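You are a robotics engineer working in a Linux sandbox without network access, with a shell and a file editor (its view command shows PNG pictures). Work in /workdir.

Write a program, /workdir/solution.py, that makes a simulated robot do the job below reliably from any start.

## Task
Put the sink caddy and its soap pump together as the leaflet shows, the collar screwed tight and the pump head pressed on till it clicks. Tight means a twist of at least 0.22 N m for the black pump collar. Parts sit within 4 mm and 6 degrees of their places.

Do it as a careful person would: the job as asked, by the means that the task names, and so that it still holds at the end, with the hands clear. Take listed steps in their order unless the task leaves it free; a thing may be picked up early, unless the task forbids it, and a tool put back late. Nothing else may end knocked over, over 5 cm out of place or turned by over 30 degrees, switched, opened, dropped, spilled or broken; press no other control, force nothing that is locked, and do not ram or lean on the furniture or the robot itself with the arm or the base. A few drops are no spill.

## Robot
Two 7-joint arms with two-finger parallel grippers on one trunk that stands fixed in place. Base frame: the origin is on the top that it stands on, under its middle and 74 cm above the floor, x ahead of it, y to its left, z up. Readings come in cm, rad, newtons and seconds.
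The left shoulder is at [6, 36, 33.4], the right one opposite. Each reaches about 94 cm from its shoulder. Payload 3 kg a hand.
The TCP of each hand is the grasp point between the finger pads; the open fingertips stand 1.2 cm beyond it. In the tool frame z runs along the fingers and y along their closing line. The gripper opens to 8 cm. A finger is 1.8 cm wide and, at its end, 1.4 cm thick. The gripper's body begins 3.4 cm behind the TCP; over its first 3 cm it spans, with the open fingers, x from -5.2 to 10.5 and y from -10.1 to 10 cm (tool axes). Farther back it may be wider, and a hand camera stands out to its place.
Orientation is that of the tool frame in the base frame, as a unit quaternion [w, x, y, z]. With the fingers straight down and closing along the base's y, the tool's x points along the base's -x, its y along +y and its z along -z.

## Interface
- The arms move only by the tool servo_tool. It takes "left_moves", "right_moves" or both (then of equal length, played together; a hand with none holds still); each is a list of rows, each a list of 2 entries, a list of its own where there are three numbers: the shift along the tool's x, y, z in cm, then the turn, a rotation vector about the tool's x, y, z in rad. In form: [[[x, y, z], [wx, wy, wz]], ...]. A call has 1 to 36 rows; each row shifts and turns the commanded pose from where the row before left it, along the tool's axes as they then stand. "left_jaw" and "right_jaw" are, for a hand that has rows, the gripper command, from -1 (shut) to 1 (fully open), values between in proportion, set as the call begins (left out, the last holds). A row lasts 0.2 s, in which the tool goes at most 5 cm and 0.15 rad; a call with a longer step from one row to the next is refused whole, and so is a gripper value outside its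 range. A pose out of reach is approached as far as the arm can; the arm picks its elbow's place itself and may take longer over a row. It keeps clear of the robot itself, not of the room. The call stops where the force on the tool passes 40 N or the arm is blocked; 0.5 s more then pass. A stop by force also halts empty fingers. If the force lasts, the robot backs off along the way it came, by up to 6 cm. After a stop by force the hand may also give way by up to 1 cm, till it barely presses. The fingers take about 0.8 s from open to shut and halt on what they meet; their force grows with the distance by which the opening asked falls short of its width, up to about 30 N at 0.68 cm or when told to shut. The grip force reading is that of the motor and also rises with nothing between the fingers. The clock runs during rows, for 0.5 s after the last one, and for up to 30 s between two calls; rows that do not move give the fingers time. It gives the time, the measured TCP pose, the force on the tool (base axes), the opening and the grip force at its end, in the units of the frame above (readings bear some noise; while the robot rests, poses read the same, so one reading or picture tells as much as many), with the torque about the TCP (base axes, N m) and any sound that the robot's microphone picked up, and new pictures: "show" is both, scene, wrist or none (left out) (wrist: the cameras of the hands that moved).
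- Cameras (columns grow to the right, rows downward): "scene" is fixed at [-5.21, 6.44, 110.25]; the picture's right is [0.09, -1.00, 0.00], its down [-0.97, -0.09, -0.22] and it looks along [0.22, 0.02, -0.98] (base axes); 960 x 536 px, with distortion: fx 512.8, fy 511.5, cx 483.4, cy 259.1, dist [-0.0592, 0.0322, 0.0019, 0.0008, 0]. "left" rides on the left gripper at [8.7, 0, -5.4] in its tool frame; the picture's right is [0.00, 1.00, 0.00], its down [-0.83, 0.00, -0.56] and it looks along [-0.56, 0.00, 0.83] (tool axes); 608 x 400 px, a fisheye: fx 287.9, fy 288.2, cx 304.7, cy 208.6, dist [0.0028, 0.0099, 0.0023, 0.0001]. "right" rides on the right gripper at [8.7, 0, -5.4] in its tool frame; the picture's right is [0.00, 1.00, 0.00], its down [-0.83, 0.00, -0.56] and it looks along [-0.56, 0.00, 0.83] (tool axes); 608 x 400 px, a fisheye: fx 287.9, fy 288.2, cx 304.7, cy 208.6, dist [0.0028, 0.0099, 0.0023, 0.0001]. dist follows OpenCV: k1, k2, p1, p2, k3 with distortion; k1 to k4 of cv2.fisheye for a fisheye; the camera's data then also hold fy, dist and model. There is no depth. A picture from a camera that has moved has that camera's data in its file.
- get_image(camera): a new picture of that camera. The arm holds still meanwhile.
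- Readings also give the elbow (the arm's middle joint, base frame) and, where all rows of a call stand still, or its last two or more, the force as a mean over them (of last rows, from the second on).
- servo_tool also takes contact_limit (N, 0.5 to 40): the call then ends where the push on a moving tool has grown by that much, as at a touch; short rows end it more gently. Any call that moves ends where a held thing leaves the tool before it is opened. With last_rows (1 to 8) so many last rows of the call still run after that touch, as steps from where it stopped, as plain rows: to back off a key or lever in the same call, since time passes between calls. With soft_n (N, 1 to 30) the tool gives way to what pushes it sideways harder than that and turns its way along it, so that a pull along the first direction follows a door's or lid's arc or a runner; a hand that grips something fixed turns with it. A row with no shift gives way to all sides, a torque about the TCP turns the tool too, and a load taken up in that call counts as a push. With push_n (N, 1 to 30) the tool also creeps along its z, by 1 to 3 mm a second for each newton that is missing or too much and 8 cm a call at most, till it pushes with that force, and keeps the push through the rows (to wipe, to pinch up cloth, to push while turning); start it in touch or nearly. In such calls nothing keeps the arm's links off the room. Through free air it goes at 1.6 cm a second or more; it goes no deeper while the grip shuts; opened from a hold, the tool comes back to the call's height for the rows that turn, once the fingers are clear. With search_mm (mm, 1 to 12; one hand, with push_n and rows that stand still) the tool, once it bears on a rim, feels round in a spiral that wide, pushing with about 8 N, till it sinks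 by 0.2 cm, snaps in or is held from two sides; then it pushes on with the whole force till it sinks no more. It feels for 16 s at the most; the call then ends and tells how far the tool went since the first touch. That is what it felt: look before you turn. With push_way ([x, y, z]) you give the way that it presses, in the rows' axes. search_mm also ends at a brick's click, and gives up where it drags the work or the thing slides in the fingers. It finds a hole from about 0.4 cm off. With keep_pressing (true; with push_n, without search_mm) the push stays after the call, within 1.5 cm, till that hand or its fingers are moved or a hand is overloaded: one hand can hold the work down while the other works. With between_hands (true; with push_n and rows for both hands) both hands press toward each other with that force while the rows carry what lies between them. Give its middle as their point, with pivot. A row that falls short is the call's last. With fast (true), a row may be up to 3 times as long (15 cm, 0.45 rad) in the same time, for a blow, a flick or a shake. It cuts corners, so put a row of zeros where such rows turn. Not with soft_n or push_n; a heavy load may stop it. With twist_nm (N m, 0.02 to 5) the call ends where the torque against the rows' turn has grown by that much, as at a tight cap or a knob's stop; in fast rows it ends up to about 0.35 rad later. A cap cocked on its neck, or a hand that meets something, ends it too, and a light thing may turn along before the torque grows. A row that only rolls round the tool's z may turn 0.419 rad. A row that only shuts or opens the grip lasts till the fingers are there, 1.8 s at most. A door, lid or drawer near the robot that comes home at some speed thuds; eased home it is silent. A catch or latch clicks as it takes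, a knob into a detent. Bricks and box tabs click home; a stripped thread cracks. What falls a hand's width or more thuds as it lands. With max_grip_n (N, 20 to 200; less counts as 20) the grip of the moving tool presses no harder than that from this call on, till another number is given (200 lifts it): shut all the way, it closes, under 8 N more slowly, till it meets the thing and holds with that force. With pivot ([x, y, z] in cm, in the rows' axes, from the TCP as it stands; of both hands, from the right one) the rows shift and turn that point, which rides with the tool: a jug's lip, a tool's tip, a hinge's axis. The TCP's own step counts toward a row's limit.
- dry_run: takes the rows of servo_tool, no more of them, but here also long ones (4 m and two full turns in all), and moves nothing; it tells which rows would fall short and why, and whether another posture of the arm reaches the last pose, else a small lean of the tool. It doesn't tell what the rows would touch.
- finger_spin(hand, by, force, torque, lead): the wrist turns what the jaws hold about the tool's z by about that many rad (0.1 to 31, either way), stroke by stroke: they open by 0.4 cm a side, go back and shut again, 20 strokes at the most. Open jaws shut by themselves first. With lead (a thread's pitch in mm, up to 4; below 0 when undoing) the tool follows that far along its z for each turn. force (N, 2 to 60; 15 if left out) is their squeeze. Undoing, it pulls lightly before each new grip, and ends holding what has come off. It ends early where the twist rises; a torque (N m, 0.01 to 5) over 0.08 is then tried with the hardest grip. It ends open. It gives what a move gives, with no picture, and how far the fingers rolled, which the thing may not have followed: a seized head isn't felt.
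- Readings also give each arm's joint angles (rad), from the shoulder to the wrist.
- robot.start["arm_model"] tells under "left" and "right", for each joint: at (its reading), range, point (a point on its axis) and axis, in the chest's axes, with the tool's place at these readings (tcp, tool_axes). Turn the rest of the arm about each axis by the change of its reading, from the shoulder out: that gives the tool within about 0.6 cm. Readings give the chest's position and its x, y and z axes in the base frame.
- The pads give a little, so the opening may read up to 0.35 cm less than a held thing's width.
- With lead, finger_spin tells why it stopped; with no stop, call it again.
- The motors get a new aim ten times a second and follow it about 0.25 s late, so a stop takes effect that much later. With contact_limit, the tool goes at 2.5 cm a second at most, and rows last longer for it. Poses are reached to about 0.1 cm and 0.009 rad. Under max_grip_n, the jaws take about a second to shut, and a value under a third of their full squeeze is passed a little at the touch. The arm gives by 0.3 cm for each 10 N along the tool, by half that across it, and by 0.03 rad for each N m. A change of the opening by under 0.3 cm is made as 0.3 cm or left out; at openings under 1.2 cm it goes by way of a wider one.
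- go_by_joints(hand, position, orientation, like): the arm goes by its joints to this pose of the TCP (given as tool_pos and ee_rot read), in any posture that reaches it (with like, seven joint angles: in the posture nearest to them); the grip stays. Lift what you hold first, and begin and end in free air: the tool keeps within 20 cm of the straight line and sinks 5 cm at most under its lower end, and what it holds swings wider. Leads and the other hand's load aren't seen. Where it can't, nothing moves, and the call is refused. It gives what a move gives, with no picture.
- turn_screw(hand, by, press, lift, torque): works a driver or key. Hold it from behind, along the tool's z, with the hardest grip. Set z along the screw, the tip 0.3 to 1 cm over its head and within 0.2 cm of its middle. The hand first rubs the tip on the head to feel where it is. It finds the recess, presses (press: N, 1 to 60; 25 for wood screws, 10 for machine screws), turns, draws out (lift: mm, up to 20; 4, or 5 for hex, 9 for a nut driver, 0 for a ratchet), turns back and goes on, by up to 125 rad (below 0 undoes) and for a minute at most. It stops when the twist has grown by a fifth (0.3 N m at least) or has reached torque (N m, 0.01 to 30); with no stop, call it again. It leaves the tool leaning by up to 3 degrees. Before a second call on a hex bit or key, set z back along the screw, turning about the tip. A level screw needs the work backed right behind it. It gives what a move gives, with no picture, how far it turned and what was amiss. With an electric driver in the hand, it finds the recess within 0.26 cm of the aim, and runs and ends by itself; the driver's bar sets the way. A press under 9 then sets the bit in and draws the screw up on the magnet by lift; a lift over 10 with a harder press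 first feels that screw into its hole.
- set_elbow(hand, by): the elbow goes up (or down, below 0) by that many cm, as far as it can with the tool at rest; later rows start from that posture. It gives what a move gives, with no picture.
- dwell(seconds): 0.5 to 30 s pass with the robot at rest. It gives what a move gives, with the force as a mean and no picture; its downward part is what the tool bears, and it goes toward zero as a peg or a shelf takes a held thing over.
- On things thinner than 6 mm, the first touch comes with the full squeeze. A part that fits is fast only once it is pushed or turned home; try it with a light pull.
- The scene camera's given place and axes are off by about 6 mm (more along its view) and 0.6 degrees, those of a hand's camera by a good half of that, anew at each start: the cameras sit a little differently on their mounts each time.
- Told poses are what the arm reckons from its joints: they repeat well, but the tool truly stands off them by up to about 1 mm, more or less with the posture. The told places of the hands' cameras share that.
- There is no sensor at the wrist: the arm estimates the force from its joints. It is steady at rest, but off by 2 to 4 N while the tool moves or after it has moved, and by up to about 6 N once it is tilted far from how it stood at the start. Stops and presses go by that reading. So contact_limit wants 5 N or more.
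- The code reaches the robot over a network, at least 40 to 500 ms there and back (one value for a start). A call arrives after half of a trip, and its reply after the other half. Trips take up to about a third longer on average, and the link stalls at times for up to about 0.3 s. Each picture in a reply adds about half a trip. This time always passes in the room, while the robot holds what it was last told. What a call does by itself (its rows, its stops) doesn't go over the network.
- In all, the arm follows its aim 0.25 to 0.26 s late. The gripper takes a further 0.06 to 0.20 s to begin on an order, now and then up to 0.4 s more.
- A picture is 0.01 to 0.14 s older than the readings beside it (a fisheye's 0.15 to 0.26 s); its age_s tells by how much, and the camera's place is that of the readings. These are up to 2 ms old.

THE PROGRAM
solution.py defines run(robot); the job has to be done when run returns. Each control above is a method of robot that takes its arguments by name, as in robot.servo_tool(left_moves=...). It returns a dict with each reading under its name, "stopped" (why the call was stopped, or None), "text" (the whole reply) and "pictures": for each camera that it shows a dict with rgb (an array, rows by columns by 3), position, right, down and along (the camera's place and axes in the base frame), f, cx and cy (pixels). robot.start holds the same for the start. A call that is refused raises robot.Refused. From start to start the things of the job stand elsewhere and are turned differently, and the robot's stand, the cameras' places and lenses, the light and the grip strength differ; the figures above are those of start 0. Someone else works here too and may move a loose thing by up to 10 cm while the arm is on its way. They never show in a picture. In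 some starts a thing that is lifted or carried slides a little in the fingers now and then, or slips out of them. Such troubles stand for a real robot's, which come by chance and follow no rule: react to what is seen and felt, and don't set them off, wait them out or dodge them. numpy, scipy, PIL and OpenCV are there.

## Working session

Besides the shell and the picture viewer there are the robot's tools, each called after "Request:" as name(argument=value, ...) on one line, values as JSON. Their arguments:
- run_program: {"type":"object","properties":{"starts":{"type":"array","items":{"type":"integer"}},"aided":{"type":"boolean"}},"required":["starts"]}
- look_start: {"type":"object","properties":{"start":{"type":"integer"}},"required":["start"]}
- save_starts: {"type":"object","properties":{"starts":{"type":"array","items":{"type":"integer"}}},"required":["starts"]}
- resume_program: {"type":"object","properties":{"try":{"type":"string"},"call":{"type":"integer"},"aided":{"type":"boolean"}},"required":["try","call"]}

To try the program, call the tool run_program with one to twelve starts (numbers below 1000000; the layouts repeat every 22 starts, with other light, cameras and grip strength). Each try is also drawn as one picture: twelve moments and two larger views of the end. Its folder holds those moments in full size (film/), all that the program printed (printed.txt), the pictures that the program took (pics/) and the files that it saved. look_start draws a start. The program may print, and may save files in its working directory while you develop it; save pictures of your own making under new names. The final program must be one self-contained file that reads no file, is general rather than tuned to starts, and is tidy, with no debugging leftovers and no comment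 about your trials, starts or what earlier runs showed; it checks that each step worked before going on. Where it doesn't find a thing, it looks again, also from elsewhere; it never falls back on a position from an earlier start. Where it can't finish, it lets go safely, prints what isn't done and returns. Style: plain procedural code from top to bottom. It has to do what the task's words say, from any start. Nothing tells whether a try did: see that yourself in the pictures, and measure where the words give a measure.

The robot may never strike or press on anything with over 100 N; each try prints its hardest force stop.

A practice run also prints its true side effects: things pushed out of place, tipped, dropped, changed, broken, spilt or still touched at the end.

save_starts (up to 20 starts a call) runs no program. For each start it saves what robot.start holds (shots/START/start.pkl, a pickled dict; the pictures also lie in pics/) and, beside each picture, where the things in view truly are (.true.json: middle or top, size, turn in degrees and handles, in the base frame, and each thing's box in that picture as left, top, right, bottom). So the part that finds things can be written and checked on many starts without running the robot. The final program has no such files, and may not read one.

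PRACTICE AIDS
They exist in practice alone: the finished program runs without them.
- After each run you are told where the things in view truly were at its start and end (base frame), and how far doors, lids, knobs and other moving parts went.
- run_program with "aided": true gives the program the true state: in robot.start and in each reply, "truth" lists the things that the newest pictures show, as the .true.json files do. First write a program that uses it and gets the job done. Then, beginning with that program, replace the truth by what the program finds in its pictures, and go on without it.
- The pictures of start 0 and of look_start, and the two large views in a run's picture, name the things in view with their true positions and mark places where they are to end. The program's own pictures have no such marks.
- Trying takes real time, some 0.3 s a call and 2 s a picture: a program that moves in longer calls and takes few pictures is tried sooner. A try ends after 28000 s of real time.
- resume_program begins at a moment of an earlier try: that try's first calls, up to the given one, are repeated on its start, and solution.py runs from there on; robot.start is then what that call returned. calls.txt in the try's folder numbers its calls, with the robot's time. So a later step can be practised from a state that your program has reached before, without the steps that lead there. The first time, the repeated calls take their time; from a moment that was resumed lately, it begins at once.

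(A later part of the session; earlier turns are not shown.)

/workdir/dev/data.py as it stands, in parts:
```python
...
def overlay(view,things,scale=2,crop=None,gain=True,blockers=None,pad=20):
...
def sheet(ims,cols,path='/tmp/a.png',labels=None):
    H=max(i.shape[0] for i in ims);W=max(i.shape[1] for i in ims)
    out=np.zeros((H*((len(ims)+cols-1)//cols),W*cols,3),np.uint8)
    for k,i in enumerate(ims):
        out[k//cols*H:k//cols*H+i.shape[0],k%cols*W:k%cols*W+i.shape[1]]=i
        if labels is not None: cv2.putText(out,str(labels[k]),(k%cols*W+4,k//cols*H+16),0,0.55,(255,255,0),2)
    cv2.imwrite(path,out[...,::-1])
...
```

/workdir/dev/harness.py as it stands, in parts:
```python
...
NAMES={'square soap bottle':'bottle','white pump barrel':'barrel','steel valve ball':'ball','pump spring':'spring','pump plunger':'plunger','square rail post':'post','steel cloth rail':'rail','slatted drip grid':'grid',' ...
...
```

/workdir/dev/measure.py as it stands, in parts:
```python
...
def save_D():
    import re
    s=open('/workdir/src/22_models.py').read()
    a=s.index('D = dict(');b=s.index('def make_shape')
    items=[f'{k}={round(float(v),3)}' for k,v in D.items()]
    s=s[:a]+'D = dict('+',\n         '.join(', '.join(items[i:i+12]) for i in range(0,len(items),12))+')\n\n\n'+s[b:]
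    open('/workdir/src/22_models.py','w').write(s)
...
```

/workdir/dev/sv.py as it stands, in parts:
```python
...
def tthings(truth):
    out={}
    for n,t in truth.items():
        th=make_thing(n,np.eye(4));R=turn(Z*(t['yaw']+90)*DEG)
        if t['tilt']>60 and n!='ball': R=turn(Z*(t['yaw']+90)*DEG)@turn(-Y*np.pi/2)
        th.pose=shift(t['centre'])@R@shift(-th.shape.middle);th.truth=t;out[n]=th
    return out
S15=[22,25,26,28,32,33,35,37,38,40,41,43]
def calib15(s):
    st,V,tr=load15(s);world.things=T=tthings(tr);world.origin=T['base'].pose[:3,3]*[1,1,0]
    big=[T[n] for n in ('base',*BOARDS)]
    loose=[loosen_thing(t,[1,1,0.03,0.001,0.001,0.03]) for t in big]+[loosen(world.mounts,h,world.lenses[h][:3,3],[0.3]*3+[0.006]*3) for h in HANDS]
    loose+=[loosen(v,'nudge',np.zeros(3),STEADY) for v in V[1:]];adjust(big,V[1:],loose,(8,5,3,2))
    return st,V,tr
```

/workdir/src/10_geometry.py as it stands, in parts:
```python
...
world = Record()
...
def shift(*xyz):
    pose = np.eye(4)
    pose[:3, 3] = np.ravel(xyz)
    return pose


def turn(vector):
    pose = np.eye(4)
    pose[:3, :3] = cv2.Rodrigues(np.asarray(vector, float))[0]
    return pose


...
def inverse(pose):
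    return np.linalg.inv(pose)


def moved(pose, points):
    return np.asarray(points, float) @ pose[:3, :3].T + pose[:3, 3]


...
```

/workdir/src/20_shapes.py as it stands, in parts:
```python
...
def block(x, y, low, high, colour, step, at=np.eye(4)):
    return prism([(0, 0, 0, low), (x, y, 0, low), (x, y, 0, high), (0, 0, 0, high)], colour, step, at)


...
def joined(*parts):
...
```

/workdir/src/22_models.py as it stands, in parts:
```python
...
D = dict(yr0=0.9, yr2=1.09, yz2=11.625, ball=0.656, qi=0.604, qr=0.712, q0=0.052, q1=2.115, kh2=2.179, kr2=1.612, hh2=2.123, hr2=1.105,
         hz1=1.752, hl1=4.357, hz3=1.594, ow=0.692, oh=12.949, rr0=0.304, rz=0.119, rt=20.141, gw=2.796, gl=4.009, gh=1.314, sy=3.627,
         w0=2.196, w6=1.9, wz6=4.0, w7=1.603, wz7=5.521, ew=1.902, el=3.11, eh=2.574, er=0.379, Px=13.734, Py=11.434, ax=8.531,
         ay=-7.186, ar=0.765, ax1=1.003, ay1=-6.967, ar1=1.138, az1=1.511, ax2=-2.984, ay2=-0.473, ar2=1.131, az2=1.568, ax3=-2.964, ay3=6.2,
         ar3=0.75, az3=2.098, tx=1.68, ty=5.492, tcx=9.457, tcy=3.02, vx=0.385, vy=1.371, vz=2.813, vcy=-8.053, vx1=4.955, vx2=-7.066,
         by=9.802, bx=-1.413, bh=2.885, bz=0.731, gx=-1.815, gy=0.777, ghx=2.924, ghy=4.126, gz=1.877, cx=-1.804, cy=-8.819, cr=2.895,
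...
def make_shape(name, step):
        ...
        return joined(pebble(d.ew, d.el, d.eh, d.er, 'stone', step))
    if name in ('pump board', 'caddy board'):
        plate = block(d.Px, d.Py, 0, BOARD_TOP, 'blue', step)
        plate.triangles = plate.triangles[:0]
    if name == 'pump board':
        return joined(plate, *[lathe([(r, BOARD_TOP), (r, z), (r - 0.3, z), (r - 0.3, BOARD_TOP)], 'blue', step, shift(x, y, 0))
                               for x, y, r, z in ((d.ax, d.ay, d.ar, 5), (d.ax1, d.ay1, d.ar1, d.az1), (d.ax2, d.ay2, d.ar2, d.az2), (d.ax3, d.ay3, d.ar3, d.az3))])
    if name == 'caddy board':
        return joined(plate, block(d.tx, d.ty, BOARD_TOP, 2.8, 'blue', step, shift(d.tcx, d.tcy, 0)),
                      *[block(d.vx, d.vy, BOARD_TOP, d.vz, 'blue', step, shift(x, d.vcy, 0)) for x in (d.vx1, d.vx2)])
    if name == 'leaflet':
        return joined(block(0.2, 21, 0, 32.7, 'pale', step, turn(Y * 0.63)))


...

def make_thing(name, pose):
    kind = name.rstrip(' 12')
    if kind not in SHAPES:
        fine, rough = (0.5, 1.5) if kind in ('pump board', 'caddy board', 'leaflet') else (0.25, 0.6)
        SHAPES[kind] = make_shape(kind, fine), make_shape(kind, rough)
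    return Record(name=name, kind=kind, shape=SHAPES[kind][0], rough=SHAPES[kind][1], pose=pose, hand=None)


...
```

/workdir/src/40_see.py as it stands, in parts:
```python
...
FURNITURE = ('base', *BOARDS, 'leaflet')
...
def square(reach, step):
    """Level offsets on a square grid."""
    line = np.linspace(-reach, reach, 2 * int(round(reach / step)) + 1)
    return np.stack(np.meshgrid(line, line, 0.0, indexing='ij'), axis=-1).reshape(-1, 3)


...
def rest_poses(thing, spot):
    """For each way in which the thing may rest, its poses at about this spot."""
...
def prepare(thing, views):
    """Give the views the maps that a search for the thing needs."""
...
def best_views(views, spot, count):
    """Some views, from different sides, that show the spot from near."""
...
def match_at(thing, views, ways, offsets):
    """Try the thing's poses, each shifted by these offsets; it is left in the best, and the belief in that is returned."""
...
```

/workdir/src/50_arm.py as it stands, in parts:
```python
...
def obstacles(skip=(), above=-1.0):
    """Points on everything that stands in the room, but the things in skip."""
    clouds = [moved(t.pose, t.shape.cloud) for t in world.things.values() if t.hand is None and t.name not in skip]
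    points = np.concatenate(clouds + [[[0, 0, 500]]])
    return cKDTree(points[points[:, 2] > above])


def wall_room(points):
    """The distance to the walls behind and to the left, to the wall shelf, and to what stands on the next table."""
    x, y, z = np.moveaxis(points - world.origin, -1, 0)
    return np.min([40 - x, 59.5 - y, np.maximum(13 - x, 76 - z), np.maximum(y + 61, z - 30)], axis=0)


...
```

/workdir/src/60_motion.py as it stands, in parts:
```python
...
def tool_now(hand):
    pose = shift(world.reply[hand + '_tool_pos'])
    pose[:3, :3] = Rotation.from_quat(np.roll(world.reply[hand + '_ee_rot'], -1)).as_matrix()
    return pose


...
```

```bash
cd /workdir; cat dev/sv.py /tmp/s5.py dev/fake.py /tmp/t10.py dev/wv.py dev/lib.py dev/data.py; ls runs | tail -40; df -h /workdir | tail -1; du -sh runs
```

```text
exec(open('/workdir/dev/data.py').read())
def note(*a): pass
def dev_view(v): pass
def dev_fit(*a): pass
def revive(v):
    pic=dict(rgb=v.image,position=v.told[:3,3],right=v.told[:3,0],down=v.told[:3,1],along=v.told[:3,2],model='fisheye' if v.fisheye else None,dist=v.dist,f=v.focal[0],fy=v.focal[1],cx=v.centre[0],cy=v.centre[1])
    w=make_view(pic,v.hand);w.tools=v.tools;w.id=getattr(v,'id',0)
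    if hasattr(v,'gaps'): w.boxes={h:hand_boxes(v.gaps[h]) for h in HANDS};w.balls={h:ball_places(h,v.joints[h])[0] for h in HANDS}
    else: w.boxes,w.balls=v.boxes,v.balls
    return w
def load15(s):
    d='/workdir/runs/015_start%d'%s
    st=pickle.load(open(d+'/start.pkl','rb'));wake(Record(start=st))
    V=[revive(pickle.load(open(f,'rb'))['view']) for f in sorted(glob.glob(d+'/w*.pkl'))]
    return st,V,pickle.load(open(d+'/truth.pkl','rb'))
def tthings(truth):
    out={}
    for n,t in truth.items():
        th=make_thing(n,np.eye(4));R=turn(Z*(t['yaw']+90)*DEG)
        if t['tilt']>60 and n!='ball': R=turn(Z*(t['yaw']+90)*DEG)@turn(-Y*np.pi/2)
        th.pose=shift(t['centre'])@R@shift(-th.shape.middle);th.truth=t;out[n]=th
    return out
S15=[22,25,26,28,32,33,35,37,38,40,41,43]
def calib15(s):
    st,V,tr=load15(s);world.things=T=tthings(tr);world.origin=T['base'].pose[:3,3]*[1,1,0]
    big=[T[n] for n in ('base',*BOARDS)]
    loose=[loosen_thing(t,[1,1,0.03,0.001,0.001,0.03]) for t in big]+[loosen(world.mounts,h,world.lenses[h][:3,3],[0.3]*3+[0.006]*3) for h in HANDS]
    loose+=[loosen(v,'nudge',np.zeros(3),STEADY) for v in V[1:]];adjust(big,V[1:],loose,(8,5,3,2))
    return st,V,tr
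exec(open('/workdir/dev/sv.py').read())
VERB=os.environ.get('V')
def note(*a):
    if VERB: print(*[round(float(x),2) if isinstance(x,(float,np.floating)) else x for x in a])
def err(t,tr):
    c=moved(t.pose,t.shape.middle);d=c-tr[t.name]['centre']
    return '%s b%.2f %s t%.0f/%d'%(t.name,t.belief,d if np.abs(d).max()>0.25 else '',angle_between(t.pose[:3,2],Z)/DEG,tr[t.name]['tilt'])
for s in [int(a) for a in sys.argv[1:]] or S15:
    st,V,tr=load15(s);T=world.things;W=V[1:9];out=[];t0=time.time()
    b=search('base',V[:1],np.array([32.,5,0]),30);out.append(err(b,tr));world.origin=b.pose[:3,3]*[1,1,0]
    T['base']=search('base',W,world.origin,4);out.append(err(T['base'],tr))
    for n,side in zip(BOARDS,(1,-1)):
        T[n]=search(n,W,world.origin+[2,side*30,0],16);out.append(err(T[n],tr))
    big=[T[n] for n in ('base',*BOARDS)]
    loose=[loosen_thing(t,[1,1,0.03,0.001,0.001,0.03]) for t in big]+[loosen(world.mounts,h,world.lenses[h][:3,3],[0.3]*3+[0.006]*3) for h in HANDS]
    loose+=[loosen(v,'nudge',np.zeros(3),STEADY) for v in V[1:]];adjust(big,V[1:],loose,(8,5,3,2));out.append('%.0fs'%(time.time()-t0))
    TT=tthings(tr)
    for n in ('leaflet','barrel','post 1','post 2','rail'): T[n]=TT[n]
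    for n in ('cup','grid','brush','stone','collar','spring','plunger','head','bottle','ball'):
        side=-1 if n in ('cup','grid','brush','stone') else 1;t0=time.time()
        T[n]=search(n,V[1:],world.origin+[0,side*30,0],34);out.append(err(T[n],tr)+' %.0fs'%(time.time()-t0))
    print(s,' | '.join(out),flush=True)
# kinematic stand-in for the robot: moves exactly, no physics; for testing planners offline
class Fake:
    class Refused(Exception): pass
    def __init__(s,start):
        s.start=start;s.r={k:v for k,v in start.items() if k not in('pictures',)};s.legs=0;s.r['stopped']=None;s.grab=None
    def put(s,hand,q):
        T=tool_poses(hand,q)[0];s.r=dict(s.r);s.r[hand+'_joint angles']=list(q);s.r[hand+'_tool_pos']=T[:3,3].tolist();s.r[hand+'_ee_rot']=np.roll(Rotation.from_matrix(T[:3,:3]).as_quat(),1).tolist()
    def go_by_joints(s,hand,position,orientation,like):
        q=np.array(s.r[hand+'_joint angles']);s.put(hand,np.array(like));s.legs+=1;s.r['t']+=0.9+1.65*np.abs(q-like).max();return s.r
    def servo_tool(s,**kw):
        for hand in HANDS:
            rows=kw.get(hand+'_moves')
            if not rows: continue
            q=np.array(s.r[hand+'_joint angles']);T=tool_poses(hand,q)[0]
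            for a,b in rows: T=T@shift(a)@turn(b)
            q,ok=solve_joints(hand,T[None],q,25);s.put(hand,q[0]);s.r['t']+=0.5+0.2*len(rows)
            if hand+'_jaw' in kw:
                g=(kw[hand+'_jaw']+1)*4;s.r[hand+'_finger_gap']=g if g>0 or s.grab is None else s.grab-0.1
        return s.r
    def get_image(s,camera):
        p=dict(s.start['pictures'][camera]);T=tool_now(camera)@world.lenses[camera]
        p.update(position=T[:3,3],right=T[:3,0],down=T[:3,1],along=T[:3,2],rgb=np.full_like(p['rgb'],128));return dict(pictures={camera:p})
import os,sys,shutil;os.chdir('/tmp/fk')
exec(open('/workdir/solution.py').read());exec(open('/workdir/dev/fake.py').read())
ck=[f for f in sorted(glob.glob('ck_*.pkl')) if pickle.load(open(f,'rb'))['tag']==sys.argv[2]][-1]
s=int(sys.argv[1]);st=pickle.load(open(f'/workdir/shots/{s}/start.pkl','rb'))
f=Fake(st);_pick=pick
def pick(thing,plan): f.grab=plan.grip.width;_pick(thing,plan)
dev_fit=lambda *a:None;dev_view=lambda *a:None
def dev_resume(robot):
    tag=dev_restore(ck);world.robot=robot;f.r=dict(world.reply);return tag
def _fs(**k): f.r['text']='twist';return f.r
f.finger_spin=_fs
open('log.txt','w');run(f)
import sys,pickle,glob,numpy as np,cv2
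from types import SimpleNamespace
# wv.py dir cols scale files(ids)   wrist views / fit pictures of a run -> /tmp/a.png
d=sys.argv[1];cols=int(sys.argv[2]);sc=float(sys.argv[3]);ims=[]
for a in sys.argv[4:]:
    if a[0]=='f':
        for f in sorted(glob.glob(f'{d}/f{int(a[1:]):04d}*.jpg')): ims.append(cv2.resize(cv2.imread(f),None,fx=sc,fy=sc,interpolation=cv2.INTER_AREA))
        continue
    im=pickle.load(open(f'{d}/w{int(a):04d}.pkl','rb'))['view'].image[::-1,::-1].astype(np.float32)
    im=cv2.resize((np.clip(im/np.percentile(im,99.5),0,1)**0.8*255).astype(np.uint8),None,fx=sc,fy=sc,interpolation=cv2.INTER_CUBIC)[...,::-1].copy()
    cv2.putText(im,a,(4,16),0,0.6,(0,255,255),2);ims.append(im)
H=max(i.shape[0] for i in ims);W=max(i.shape[1] for i in ims)
out=np.zeros((H*((len(ims)+cols-1)//cols),W*cols,3),np.uint8)
for k,i in enumerate(ims): out[k//cols*H:k//cols*H+i.shape[0],k%cols*W:k%cols*W+i.shape[1]]=i
cv2.imwrite('/tmp/a.png',out)
import glob as _g
for _f in sorted(_g.glob('/workdir/src/[0-9]*.py')): exec(compile(open(_f).read(),_f,'exec'),globals())
import pickle,json,time,sys,os,glob
np.set_printoptions(precision=2,suppress=True,linewidth=200)
def load_start(s): return pickle.load(open(f'/workdir/shots/{s}/start.pkl','rb'))
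exec(open('/workdir/dev/lib.py').read())
NAMES={'square soap bottle':'bottle','white pump barrel':'barrel','steel valve ball':'ball','pump spring':'spring','pump plunger':'plunger','square rail post':'post','steel cloth rail':'rail','slatted drip grid':'grid','scouring stone':'stone','orange brush cup':'cup','wooden palm brush':'brush','black pump collar':'collar','steel pump head':'head','caddy leaflet':'leaflet','blue pump board':'pump board','blue caddy board':'caddy board','green caddy base':'base'}
def truth_things(truth):
    out={}
    for t in truth:
        n=NAMES.get(t['name'])
        if n is None: continue
        if n=='post': n='post 2' if 'post 1' in out else 'post 1'
        th=make_thing(n,np.eye(4))
        R=turn(Z*(t['yaw']+90)*DEG)
        if t['tilt']>60 and n!='ball': R=turn(Z*t['yaw']*DEG)@turn(X*np.pi/2)
        th.pose=shift(t['centre'])@R@shift(-th.shape.middle);th.truth=t
        out[n]=th
    return out
def load_run(d):
    st=pickle.load(open(d+'/start.pkl','rb'))
    wake(Record(start=st));V=[]
    for f in sorted(glob.glob(d+'/v*.pkl')):
        v=pickle.load(open(f,'rb'));world.reply=v['r']
        w=make_view(v['pic'],v['hand']);w.tag=v.get('tag');w.truth=v['truth'];w.i=len(V);V.append(w)
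    return st,V
def overlay(view,things,scale=2,crop=None,gain=True,blockers=None,pad=20):
    im=view.image.astype(np.float32)
    if crop=='auto':
        p=np.vstack([project(view,moved(parent_pose(t,view)@t.pose,t.shape.cloud)) for t in things])
        lo=np.clip(p.min(0)-pad,0,[im.shape[1]-20,im.shape[0]-20]).astype(int);hi=np.clip(p.max(0)+pad,20,[im.shape[1],im.shape[0]]).astype(int)
        crop=(lo[0],lo[1],hi[0]-lo[0],hi[1]-lo[1])
    x,y,w,h=crop or (0,0,im.shape[1],im.shape[0])
    if scale>20: scale=scale/max(w,h)
    im=im[y:y+h,x:x+w]
    if gain: im=np.clip(im/np.percentile(im,99.5),0,1)**0.8*255
    im=cv2.resize(im.astype(np.uint8),None,fx=scale,fy=scale,interpolation=cv2.INTER_CUBIC)
    for t in things:
        s=outline(t,view,with_neighbours(things) if blockers is None else blockers)
        if len(s[0])==0: continue
        p=(project(view,moved(parent_pose(t,view)@t.pose,s[0]))-[x,y]+0.5)*scale-0.5
        for u,v in p: cv2.circle(im,(int(u*4),int(v*4)),4,(255,0,255),-1,cv2.LINE_AA,2)
    return im[::-1,::-1] if view.hand else im
def sheet(ims,cols,path='/tmp/a.png',labels=None):
    H=max(i.shape[0] for i in ims);W=max(i.shape[1] for i in ims)
    out=np.zeros((H*((len(ims)+cols-1)//cols),W*cols,3),np.uint8)
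    for k,i in enumerate(ims):
        out[k//cols*H:k//cols*H+i.shape[0],k%cols*W:k%cols*W+i.shape[1]]=i
        if labels is not None: cv2.putText(out,str(labels[k]),(k%cols*W+4,k//cols*H+16),0,0.55,(255,255,0),2)
    cv2.imwrite(path,out[...,::-1])
def all_truth(st,V):
    T=truth_things(st['truth'])
    for v in V:
        for n,t in truth_things(v.truth or []).items():
            if n not in T: T[n]=t
    return T
002_start1
004_start0
005_start15
006_start13
007_start13
007_start16
007_start7
008_start0
008_start2
008_start3
009_start11
009_start7
010_start11
011_start11
011_start7
012_start7
013_start11
013_start7
013_start8
014_start7
015_start22
015_start25
015_start26
015_start28
015_start32
015_start33
015_start35
015_start37
015_start38
015_start40
015_start41
015_start43
016_start29
016_start33
016_start34
/dev/vda        252G  2.7G   79G   4% /
1.1G	runs
```

```bash
cd /workdir; (OPENBLAS_NUM_THREADS=1 timeout 900 python /tmp/s5.py 22 25 26 28 32 33 > /tmp/s5a.txt 2>&1 &); (OPENBLAS_NUM_THREADS=1 timeout 900 python /tmp/s5.py 35 37 38 40 41 43 > /tmp/s5b.txt 2>&1 &); ls start0/pics; cat start0/pics/000_scene.json | head -30; python -c "
import json
d=json.load(open('shots/0/pics/'+[f for f in __import__('os').listdir('shots/0/pics') if f.endswith('scene.true.json')][0]))
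print(d if not isinstance(d,list) else '\n'.join(str(x) for x in d))"
```

```text
000_left.json
000_left.png
000_right.json
000_right.png
000_scene.json
000_scene.png
{"position": [-5.21, 6.44, 110.25], "right": [0.0911, -0.9958, 0.0], "down": [-0.9717, -0.0889, -0.2186], "along": [0.2177, 0.0199, -0.9758], "f": 512.8, "cx": 483.4, "cy": 259.1, "fy": 511.5, "dist": [-0.0592, 0.0322, 0.0019, 0.0008, 0], "model": "radial", "age_s": 0.078}{'time_s': 0.0, 'things': [{'name': 'square soap bottle', 'centre': [35.6, 48.0, 6.3], 'size': [5.6, 5.6, 11.6], 'yaw': 75.0, 'tilt': 14, 'foot_top_z': [0.0, 12.6], 'box': [281, 146, 334, 193]}, {'name': 'white pump barrel', 'centre': [46.7, 26.8, 6.7], 'size': [2.9, 2.9, 11.8], 'yaw': -89.0, 'tilt': 0, 'foot_top_z': [0.8, 12.6], 'box': [399, 111, 414, 134]}, {'name': 'steel valve ball', 'centre': [49.2, 31.7, 1.5], 'size': [1.4, 1.4, 1.4], 'yaw': 37.0, 'tilt': 0, 'foot_top_z': [0.8, 2.2], 'box': [390, 124, 396, 130]}, {'name': 'pump spring', 'centre': [26.1, 23.2, 1.9], 'size': [1.5, 1.5, 2.2], 'yaw': -16.0, 'tilt': 0, 'foot_top_z': [0.8, 3.0], 'box': [413, 221, 421, 230]}, {'name': 'pump plunger', 'centre': [35.7, 35.2, 3.0], 'size': [1.5, 1.5, 4.4], 'yaw': -1.0, 'tilt': 0, 'foot_top_z': [0.8, 5.2], 'box': [364, 173, 373, 185]}, {'name': 'square rail post', 'centre': [46.9, -18.1, 7.5], 'size': [1.4, 1.4, 13.0], 'yaw': -2.0, 'tilt': 0, 'foot_top_z': [1.0, 14.0], 'box': [607, 126, 628, 156]}, {'name': 'square rail post', 'centre': [46.7, -24.5, 7.5], 'size': [1.4, 1.4, 13.0], 'yaw': -2.0, 'tilt': 0, 'foot_top_z': [1.0, 14.0], 'box': [635, 130, 659, 160]}, {'name': 'steel cloth rail', 'centre': [35.5, -32.0, 2.7], 'size': [1.8, 1.8, 20.1], 'yaw': -92.0, 'tilt': 90, 'foot_top_z': [1.6, 3.7], 'box': [666, 163, 676, 252]}, {'name': 'slatted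 drip grid', 'centre': [23.1, -17.6, 1.4], 'size': [8.0, 5.6, 1.4], 'yaw': 96.0, 'tilt': 13, 'foot_top_z': [0.0, 2.8], 'box': [584, 243, 623, 269]}, {'name': 'scouring stone', 'centre': [9.2, -21.1, 1.3], 'size': [6.2, 3.8, 2.6], 'yaw': -164.0, 'tilt': 0, 'foot_top_z': [0.0, 2.6], 'box': [605, 306, 630, 338]}, {'name': 'orange brush cup', 'centre': [40.2, -16.2, 2.9], 'size': [5.6, 5.6, 4.2], 'yaw': -18.0, 'tilt': 0, 'foot_top_z': [0.8, 5.0], 'box': [587, 164, 616, 194]}, {'name': 'wooden palm brush', 'centre': [38.2, -25.3, 4.5], 'size': [4.6, 4.6, 7.3], 'yaw': -92.0, 'tilt': 0, 'foot_top_z': [0.8, 8.1], 'box': [630, 177, 656, 204]}, {'name': 'black pump collar', 'centre': [22.9, 36.8, 1.9], 'size': [3.7, 3.7, 2.8], 'yaw': -4.0, 'tilt': 16, 'foot_top_z': [0.0, 3.8], 'box': [344, 225, 364, 243]}, {'name': 'steel pump head', 'centre': [17.1, 43.4, 1.2], 'size': [2.6, 6.3, 2.4], 'yaw': 161.0, 'tilt': 0, 'foot_top_z': [0.0, 2.4]}, {'name': 'caddy leaflet', 'centre': [63.8, 5.5, 13.3], 'size': [42.0, 19.3, 26.5], 'yaw': -89.0, 'tilt': 0, 'foot_top_z': [0.0, 26.5], 'box': [411, -20, 623, 126]}, {'name': 'blue pump board', 'centre': [38.1, 33.9, 2.5], 'size': [23.0, 27.6, 5.0], 'yaw': -89.0, 'tilt': 0, 'foot_top_z': [0.0, 5.0], 'box': [319, 114, 434, 236]}]}
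```

View /workdir/start0/pics/000_scene.png

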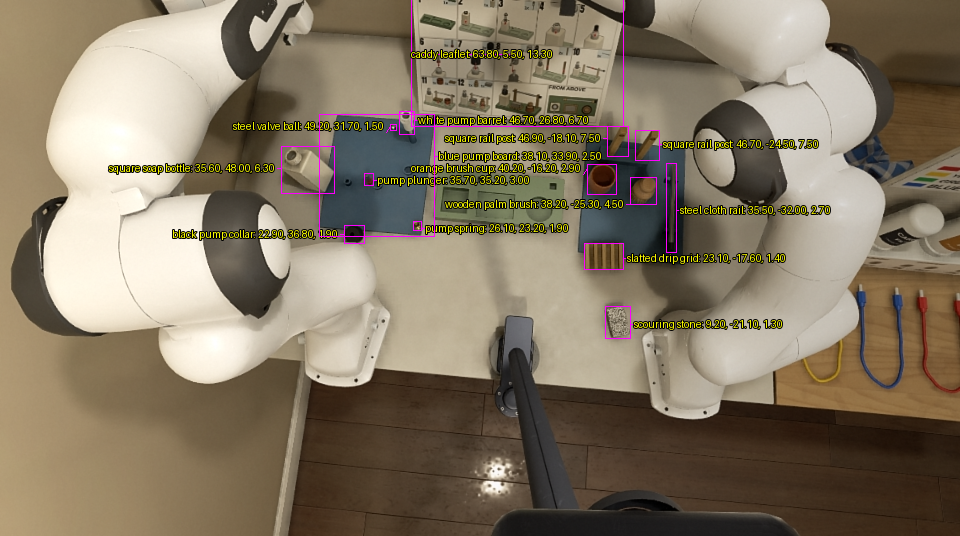

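```bash
cd /workdir; cat > /tmp/r1.py <<'E'
exec(open('/workdir/dev/sv.py').read())
import collections
R=collections.defaultdict(list)
for s in range(40):
    T={}
    for f in glob.glob(f'/workdir/shots/{s}/pics/*.true.json'):
        for t in json.load(open(f))['things']:
            T.setdefault(NAMES.get(t['name'],t['name']),t)
    if 'base' not in T: continue
    b=np.array(T['base']['centre'])
    for n,t in T.items(): R[n].append([*(np.array(t['centre'])-b)[:2],t['yaw']])
for n,v in R.items(): v=np.array(v);print(n,len(v),v.min(0),v.max(0))
E
python /tmp/r1.py; sleep 200; cat /tmp/s5a.txt /tmp/s5b.txt | sed 's/ t0\/0//g; s/  */ /g' | cut -c1-520
```

```text
bottle 3 [   6.2   37.1 -101. ] [ 14.3  39.  127. ]
barrel 3 [ 11.3  20.5 -91. ] [ 12.1  22.1 -89. ]
ball 3 [  -0.7   15.6 -139. ] [14.6 40.5 59. ]
spring 3 [  3.5  23.6 -52. ] [ 17.2  41.6 145. ]
plunger 3 [  6.6  14.3 -22. ] [ 16.7  29.1 105. ]
post 3 [ 12.3 -25.1   0. ] [ 12.8 -22.8   5. ]
rail 3 [  1.2 -39.5 -90. ] [  2.4 -37.1 -85. ]
grid 3 [-12.  -24.9 101. ] [ -9.9 -21.1 151. ]
stone 3 [ -23.3  -36.2 -171. ] [-10.1 -31.4  11. ]
cup 3 [  2.5 -27.8  10. ] [  5.6 -20.3 138. ]
brush 3 [  -2.6  -37.4 -178. ] [ 16.2 -29.1 105. ]
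leaflet 3 [ 29.4 -10.9 -90. ] [ 30.9   3.3 -89. ]
pump board 2 [  2.8  29.  -90. ] [  3.5  29.2 -89. ]
base 3 [  0.   0. -90.] [  0.   0. -90.]
collar 2 [-10.2  25.2 -63. ] [-7.9 30.8 91. ]
head 1 [-12.1  24.6 -83. ] [-12.1  24.6 -83. ]
22 base b0.80 [-0.51 1.89 0. ] | base b0.56 | pump board b0.52 | caddy board b0.43 | 11s | cup b0.78 2s | grid b0.69 t13/13 5s | brush b0.62 2s | stone b0.75 1s | collar b0.77 t15/16 3s | spring b0.65 1s | plunger b0.46 1s | head b0.67 3s | bottle b0.77 t14/14 4s | ball b0.41 [-0.07 0.34 -0.04] 1s
25 base b0.84 [-0.61 0.12 -0.01] | base b0.45 [0.04 0.41 0.07] | pump board b0.62 | caddy board b0.36 [-0.37 0.13 0.06] | 10s | cup b0.70 2s | grid b0.61 t8/8 4s | brush b0.56 2s | stone b0.57 t14/11 2s | collar b0.78 1s | spring b0.60 1s | plunger b0.53 2s | head b0.48 [0.02 0. 0.26] t1/0 13s | bottle b0.67 12s | ball b0.69 t0/39 1s
26 base b0.83 [-0.6 0.51 -0. ] | base b0.50 | pump board b0.45 [ 0.16 -0.25 -0.02] | caddy board b0.43 | 9s | cup b0.71 2s | grid b0.73 4s | brush b0.60 3s | stone b0.59 1s | collar b0.79 1s | spring b0.64 2s | plunger b0.55 t95/95 2s | head b0.54 2s | bottle b0.74 5s | ball b0.50 [ 0.03 0.3 -0.16] t62/0 2s
28 base b0.76 [ 1.1 -0.8 -0. ] | base b0.45 [-0.24 -0.3 -0.03] | pump board b0.44 [ 0.33 0.11 -0.05] | caddy board b0.46 | 8s | cup b0.67 2s | grid b0.68 5s | brush b0.54 2s | stone b0.66 2s | collar b0.79 t20/21 3s | spring b0.53 1s | plunger b0.24 2s | head b0.65 2s | bottle b0.79 5s | ball b0.53 [ 0.32 -0.01 -0.05] 1s
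32 base b0.82 | base b0.60 | pump board b0.56 [ 0.07 -0.36 -0.09] | caddy board b0.43 [ 0.43 -0.09 -0.08] | 10s | cup b0.75 2s | grid b0.75 4s | brush b0.56 2s | stone b0.53 t13/14 3s | collar b0.66 2s | spring b0.59 1s | plunger b0.37 1s | head b0.43 17s | bottle b0.70 4s | ball b0.64 1s
33 base b0.75 [-1.12 1.59 0. ] | base b0.51 [-0.08 -0.34 -0.01] | pump board b0.45 [-0.3 -0.25 0.01] | caddy board b0.33 | 10s | cup b0.69 2s | grid b0.67 2s | brush b0.54 2s | stone b0.59 2s | collar b0.68 2s | spring b0.69 1s | plunger b0.35 2s | head b0.42 14s | bottle b0.75 5s | ball b0.65 1s
35 base b0.88 [ 0.34 -1.54 -0. ] | base b0.46 [-0.34 0.18 0.03] | pump board b0.49 [-0.52 0.18 0.03] | caddy board b0.31 [ 0.4 -0.01 0.02] | 10s | cup b0.62 t12/13 3s | grid b0.64 t6/5 4s | brush b0.56 2s | stone b0.55 2s | collar b0.74 t16/16 3s | spring b0.55 1s | plunger b0.52 t95/95 2s | head b0.62 2s | bottle b0.80 4s | ball b0.56 [ 0.36 0.34 -0.04] 1s
37 base b0.81 [ 0.2 -0.44 0. ] | base b0.59 | pump board b0.55 | caddy board b0.52 | 9s | cup b0.67 2s | grid b0.70 t7/6 4s | brush b0.65 3s | stone b0.68 1s | collar b0.71 t14/14 2s | spring b0.67 1s | plunger b0.36 1s | head b0.54 12s | bottle b0.76 9s | ball b0.95 t27/0 1s
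38 base b0.83 [-0.03 0.44 -0. ] | base b0.57 [ 0.17 -0.75 -0.02] t1/0 | pump board b0.42 [-0.07 -0.28 0.08] | caddy board b0.42 [ 0.48 -0.41 -0.07] | 10s | cup b0.64 2s | grid b0.70 4s | brush b0.58 2s | stone b0.61 2s | collar b0.76 3s | spring b0.57 1s | plunger b0.52 t94/95 2s | head b0.61 4s | bottle b0.65 t90/90 7s | ball b0.65 1s
40 base b0.81 [-0.36 1.15 -0. ] | base b0.53 [-0.26 0.41 -0.06] | pump board b0.51 [-0.1 0.26 -0.1 ] | caddy board b0.35 | 8s | cup b0.75 2s | grid b0.74 3s | brush b0.60 2s | stone b0.54 1s | collar b0.64 1s | spring b0.57 1s | plunger b0.41 t94/95 2s | head b0.48 t22/23 16s | bottle b0.69 6s | ball b0.50 1s
41 base b0.80 [ 0.21 -0.55 0.01] | base b0.49 | pump board b0.54 [ 0.11 -0.4 -0.16] | caddy board b0.23 [-0.66 0.2 0.01] | 9s | cup b0.73 2s | grid b0.76 3s | brush b0.57 2s | stone b0.52 2s | collar b0.82 2s | spring b0.55 t90/90 2s | plunger b0.31 2s | head b0.63 3s | bottle b0.78 5s | ball b0.84 t0/1 1s
43 base b0.76 [-1.03 0.96 0.01] | base b0.50 [-0.29 -0.53 0.01] | pump board b0.50 [-0.25 -0.31 0.02] | caddy board b0.43 [-0.38 0.23 -0.05] | 9s | cup b0.69 2s | grid b0.72 4s | brush b0.48 t90/90 3s | stone b0.66 2s | collar b0.69 2s | spring b0.64 1s | plunger b0.52 2s | head b0.57 2s | bottle b0.71 t10/9 4s | ball b0.64 1s
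```

```bash
cd /workdir; cp -r src /tmp/src_old; python - <<'E'
import re
def sub(f,a,b,n=1):
    s=open(f).read();assert a in s,(f,a);open(f,'w').write(s.replace(a,b) if n==0 else s.replace(a,b,n))
# models
f='src/22_models.py'
sub(f,"""    if name == 'leaflet':
        return joined(block(0.2, 21, 0, 32.7, 'pale', step, turn(Y * 0.63)))
""","")
sub(f,"if kind in ('pump board', 'caddy board', 'leaflet')","if kind in ('pump board', 'caddy board')")
sub(f,"rr0=0.304, rz=0.119","rr0=0.28, rz=0.35");sub(f,"rr=0.47","rr=0.49");sub(f,"tcy=3.02","tcy=0.0")
sub(f,"shift(d.tcx, d.tcy, 0)","shift(d.tcx, 3.02, 0)")
sub(f,"pose=pose, hand=None)","pose=pose, hand=None, belief=0.0)")
sub(f,"""def make_thing(name, pose):""","""def variant(thing, **changes):
    return Record(**{**vars(thing), **changes})


def pose_of(thing):
    return thing.pose if thing.hand is None else tool_now(thing.hand) @ thing.pose


def middle_of(thing):
    return moved(pose_of(thing), thing.shape.middle)


def make_thing(name, pose):""")
# arm
f='src/50_arm.py'
sub(f,'''    """Points on everything that stands in the room, but the things in skip."""
    clouds = [moved(t.pose, t.shape.cloud) for t in world.things.values() if t.hand is None and t.name not in skip]
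''','''    """Points on all the known things, but those in skip."""
    clouds = [moved(pose_of(t), t.shape.cloud) for t in world.things.values() if t.name not in skip]
''')
sub(f,'''    """The distance to the walls behind and to the left, to the wall shelf, and to what stands on the next table."""
    x, y, z = np.moveaxis(points - world.origin, -1, 0)
    return np.min([40 - x, 59.5 - y, np.maximum(13 - x, 76 - z), np.maximum(y + 61, z - 30)], axis=0)
''','''    """The distance to the walls, to the wall shelf, to what stands on the next table and to the leaflet's slope."""
    x, y, z = np.moveaxis(points - world.origin, -1, 0)
    leaflet = np.max([0.81 * (18 - x) + 0.59 * z, np.abs(y + 1.5) - 31, z - 26.5], axis=0)
    return np.min([40 - x, 59.5 - y, np.maximum(13 - x, 76 - z), np.maximum(y + 61, z - 30), leaflet], axis=0)
''')
E
grep -n "tcy\|tcx" -r src dev/*.py | cut -c1-160; python - <<'E'
exec(open('/workdir/dev/sv.py').read())
for s in S15:
    tr=pickle.load(open(f'/workdir/runs/015_start{s}/truth.pkl','rb'));T=tthings(tr)
    out=[]
    for n,b in (('barrel','pump board'),('post 1','caddy board'),('post 2','caddy board'),('rail','caddy board')):
        P=inverse(T[b].pose);out.append('%s %s y%.0f'%(n,moved(P,tr[n]['centre']),(tr[n]['yaw']-tr[b]['yaw'])))
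    b=np.array(tr['base']['centre'])
    far=max((tr[n]['centre'][0]-b[0],n,round(tr[n]['centre'][1]-b[1])) for n in tr if n not in('leaflet',))
    print(s,*out,far,(np.array(tr['leaflet']['centre'])-b)[:2] if 'leaflet' in tr else '')
E
```

```text
src/22_models.py:7:         ar3=0.75, az3=2.098, tx=1.68, ty=5.492, tcx=9.457, tcy=0.0, vx=0.385, vy=1.371, vz=2.813, vcy=-8.053, vx1=4.955, vx2=-7.066,
src/22_models.py:67:        return joined(plate, block(d.tx, d.ty, BOARD_TOP, 2.8, 'blue', step, shift(d.tcx, 3.02, 0)),Traceback (most recent call last):
  File "<stdin>", line 3, in <module>
  File "<string>", line 21, in tthings
AttributeError: 'NoneType' object has no attribute 'middle'
```

```bash
cd /workdir; sed -i "s/    for n,t in truth.items():\n        th=make_thing/X/" dev/sv.py; python - <<'E'
for f in ('dev/sv.py','dev/harness.py'):
    s=open(f).read().replace("    for n,t in truth.items():\n","    for n,t in truth.items():\n        if n=='leaflet': continue\n");open(f,'w').write(s)
s=open('src/22_models.py').read().replace("tcy=0.0","tcy=3.02").replace("shift(d.tcx, 3.02, 0)","shift(d.tcx, d.tcy, 0)");open('src/22_models.py','w').write(s)
E
python - <<'E'
exec(open('/workdir/dev/sv.py').read())
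for s in S15:
    tr=pickle.load(open(f'/workdir/runs/015_start{s}/truth.pkl','rb'));T=tthings(tr)
    out=[]
    for n,b in (('barrel','pump board'),('post 1','caddy board'),('post 2','caddy board'),('rail','caddy board')):
        P=inverse(T[b].pose);out.append('%s y%.0f'%(moved(P,tr[n]['centre']).round(1),(tr[n]['yaw']-tr[b]['yaw'])))
    b=np.array(tr['base']['centre'])
    far=max((round(tr[n]['centre'][0]-b[0],1),n,round(tr[n]['centre'][1]-b[1])) for n in tr if n not in('leaflet',))
    print(s,*out,far,(np.array(tr['leaflet']['centre'])-b)[:2] if 'leaflet' in tr else '')
E
```

```text
22 [ 8.5 -7.2  6.7] y0 [9.5 6.2 7.5] y90 [ 9.5 -0.2  7.5] y90 [-1.4 -8.1  2.7] y0 (np.float64(15.2), 'ball', 26) [29.8 -0.3]
25 [ 8.5 -7.2  6.7] y0 [9.5 6.3 7.5] y90 [ 9.5 -0.1  7.5] y90 [-1.5 -8.1  2.7] y0 (np.float64(14.1), 'bottle', 37) [29.6  0.8]
26 [ 8.5 -7.2  6.7] y0 [9.4 6.3 7.5] y90 [ 9.5 -0.1  7.5] y90 [-1.5 -8.1  2.7] y0 (np.float64(17.2), 'spring', 24) [29.4 -2.8]
28 [ 8.6 -7.1  6.7] y0 [9.5 6.2 7.5] y90 [ 9.5 -0.1  7.5] y90 [-1.5 -8.1  2.7] y0 (np.float64(15.9), 'plunger', 42) [30.1 -4.1]
32 [ 8.5 -7.2  6.7] y0 [9.5 6.3 7.5] y90 [ 9.6 -0.2  7.5] y90 [-1.4 -8.1  2.7] y0 (np.float64(11.6), 'post 1', -24) [30.5  4.3]
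33 [ 8.5 -7.2  6.7] y0 [9.5 6.1 7.5] y90 [ 9.5 -0.3  7.5] y90 [-1.5 -8.1  2.7] y0 (np.float64(15.4), 'plunger', 23) [29.3  5. ]
35 [ 8.5 -7.2  6.7] y0 [9.5 6.2 7.5] y90 [ 9.5 -0.2  7.5] y90 [-1.6 -8.1  2.7] y0 (np.float64(20.1), 'plunger', 27) [27.8  0. ]
37 [ 8.5 -7.2  6.7] y0 [9.5 6.2 7.5] y90 [ 9.5 -0.2  7.5] y90 [-1.5 -8.2  2.7] y0 (np.float64(17.5), 'ball', 21) [30.7 -0.7]
38 [ 8.5 -7.2  6.7] y0 [9.5 6.2 7.5] y90 [ 9.5 -0.2  7.5] y90 [-1.6 -8.1  2.7] y0 (np.float64(25.5), 'bottle', 28) [29.1  2. ]
40 [ 8.5 -7.2  6.7] y0 [9.5 6.2 7.5] y90 [ 9.5 -0.2  7.5] y90 [-1.6 -8.1  2.7] y0 (np.float64(13.4), 'bottle', 28) [29.9 -0.2]
41 [ 8.5 -7.2  6.7] y0 [9.5 6.2 7.5] y90 [ 9.5 -0.2  7.5] y90 [-1.6 -8.1  2.7] y0 (np.float64(13.8), 'post 1', -23) [30.9  8.1]
43 [ 8.5 -7.2  6.7] y0 [9.5 6.2 7.5] y90 [ 9.5 -0.2  7.5] y90 [-1.5 -8.1  2.7] y0 (np.float64(23.0), 'brush', -37) [28.8  3.6]
```

```bash
cd /workdir; python - <<'E'
def sub(f,a,b,n=1):
    s=open(f).read();assert a in s,(f,a);open(f,'w').write(s.replace(a,b) if n==0 else s.replace(a,b,n))
f='src/22_models.py'
sub(f,"""for x in (d.vx1, d.vx2)])
""","""for x in (d.vx1, d.vx2)])
    if name == 'leaflet':
        return joined(block(0.2, 21, 0, 32.7, 'pale', step, turn(Y * 0.63)))
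""")
sub(f,"if kind in ('pump board', 'caddy board')","if kind in ('pump board', 'caddy board', 'leaflet')")
f='src/50_arm.py'
sub(f,'''    """The distance to the walls, to the wall shelf, to what stands on the next table and to the leaflet's slope."""
    x, y, z = np.moveaxis(points - world.origin, -1, 0)
    leaflet = np.max([0.81 * (18 - x) + 0.59 * z, np.abs(y + 1.5) - 31, z - 26.5], axis=0)
    return np.min([40 - x, 59.5 - y, np.maximum(13 - x, 76 - z), np.maximum(y + 61, z - 30), leaflet], axis=0)
''','''    """The distance to the walls, the wall shelf, what stands on the next table and, till it is found, where the leaflet may be."""
    x, y, z = np.moveaxis(points - world.origin, -1, 0)
    leaflet = np.max([0.8 * (16 - x) + 0.6 * z, np.abs(y) - 34, z - 26.5], axis=0) + 100 * ('leaflet' in world.things)
    return np.min([40 - x, 59.5 - y, np.maximum(13 - x, 76 - z), np.maximum(y + 61, z - 30), leaflet], axis=0)
''')
for f in ('dev/sv.py','dev/harness.py'):
    s=open(f).read().replace("        if n=='leaflet': continue\n","");open(f,'w').write(s)
E
cat > /tmp/s6.py <<'E'
exec(open('/workdir/dev/sv.py').read())
ims=[]
for s in S15:
    st,V,tr=calib15(s);T=world.things;true=T.pop('leaflet');t0=time.time()
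    for n in list(T):
        if n not in FURNITURE: T.pop(n)
    th=make_thing('leaflet',np.eye(4));spot=world.origin+[30,0,0];out=[]
    for W in ([V[0]],[V[0]]+best_views(V[1:],spot-X*8+Z*3,4)):
        prepare(th,W)
        b=match_at(th,W,rest_poses(th,spot),square(14,0.5))
        out.append('%.2f %s'%(b,(middle_of(th)-middle_of(true)).round(1)))
    print(s,*out,'%.0fs'%(time.time()-t0),flush=True)
    ims.append(overlay(V[0],[th],0.5))
sheet(ims,3)
E
OPENBLAS_NUM_THREADS=1 python /tmp/s6.py
```

```text
22 0.47 [-3.7  1.9 -0.1] 0.58 [ 0.7  1.4 -0.1] 4s
25 0.66 [-0.2 -0.1 -0.1] 0.71 [ 0.6 -0.2 -0.1] 3s
26 0.50 [-4.2  0.4 -0.1] 0.53 [ 0.6 -0.5 -0.1] 3s
28 0.82 [ 1.5 -0.5 -0.1] 0.69 [ 0.7 -0.6 -0.1] 2s
32 0.65 [-4.2 -0.3 -0.1] 0.59 [ 0.7  0.  -0.1] 3s
33 0.64 [-5.   1.3 -0.1] 0.53 [ 0.6 -0.  -0.1] 3s
35 0.83 [ 0.9 -1.1 -0.1] 0.73 [ 0.7 -1.1 -0.1] 2s
37 0.74 [ 0.6 -0.7 -0.1] 0.77 [ 0.6 -0.4 -0.1] 2s
38 0.41 [-3.5  1.1 -0.1] 0.55 [ 0.8  0.6 -0.1] 3s
40 0.79 [ 0.1  2.3 -0.1] 0.68 [ 0.8  1.4 -0.1] 2s
41 0.87 [ 1.1 -1.5 -0.1] 0.71 [ 0.6 -1.2 -0.1] 2s
43 0.49 [-0.3  3.5 -0.1] 0.57 [ 0.6 -0.2 -0.1] 3s
```

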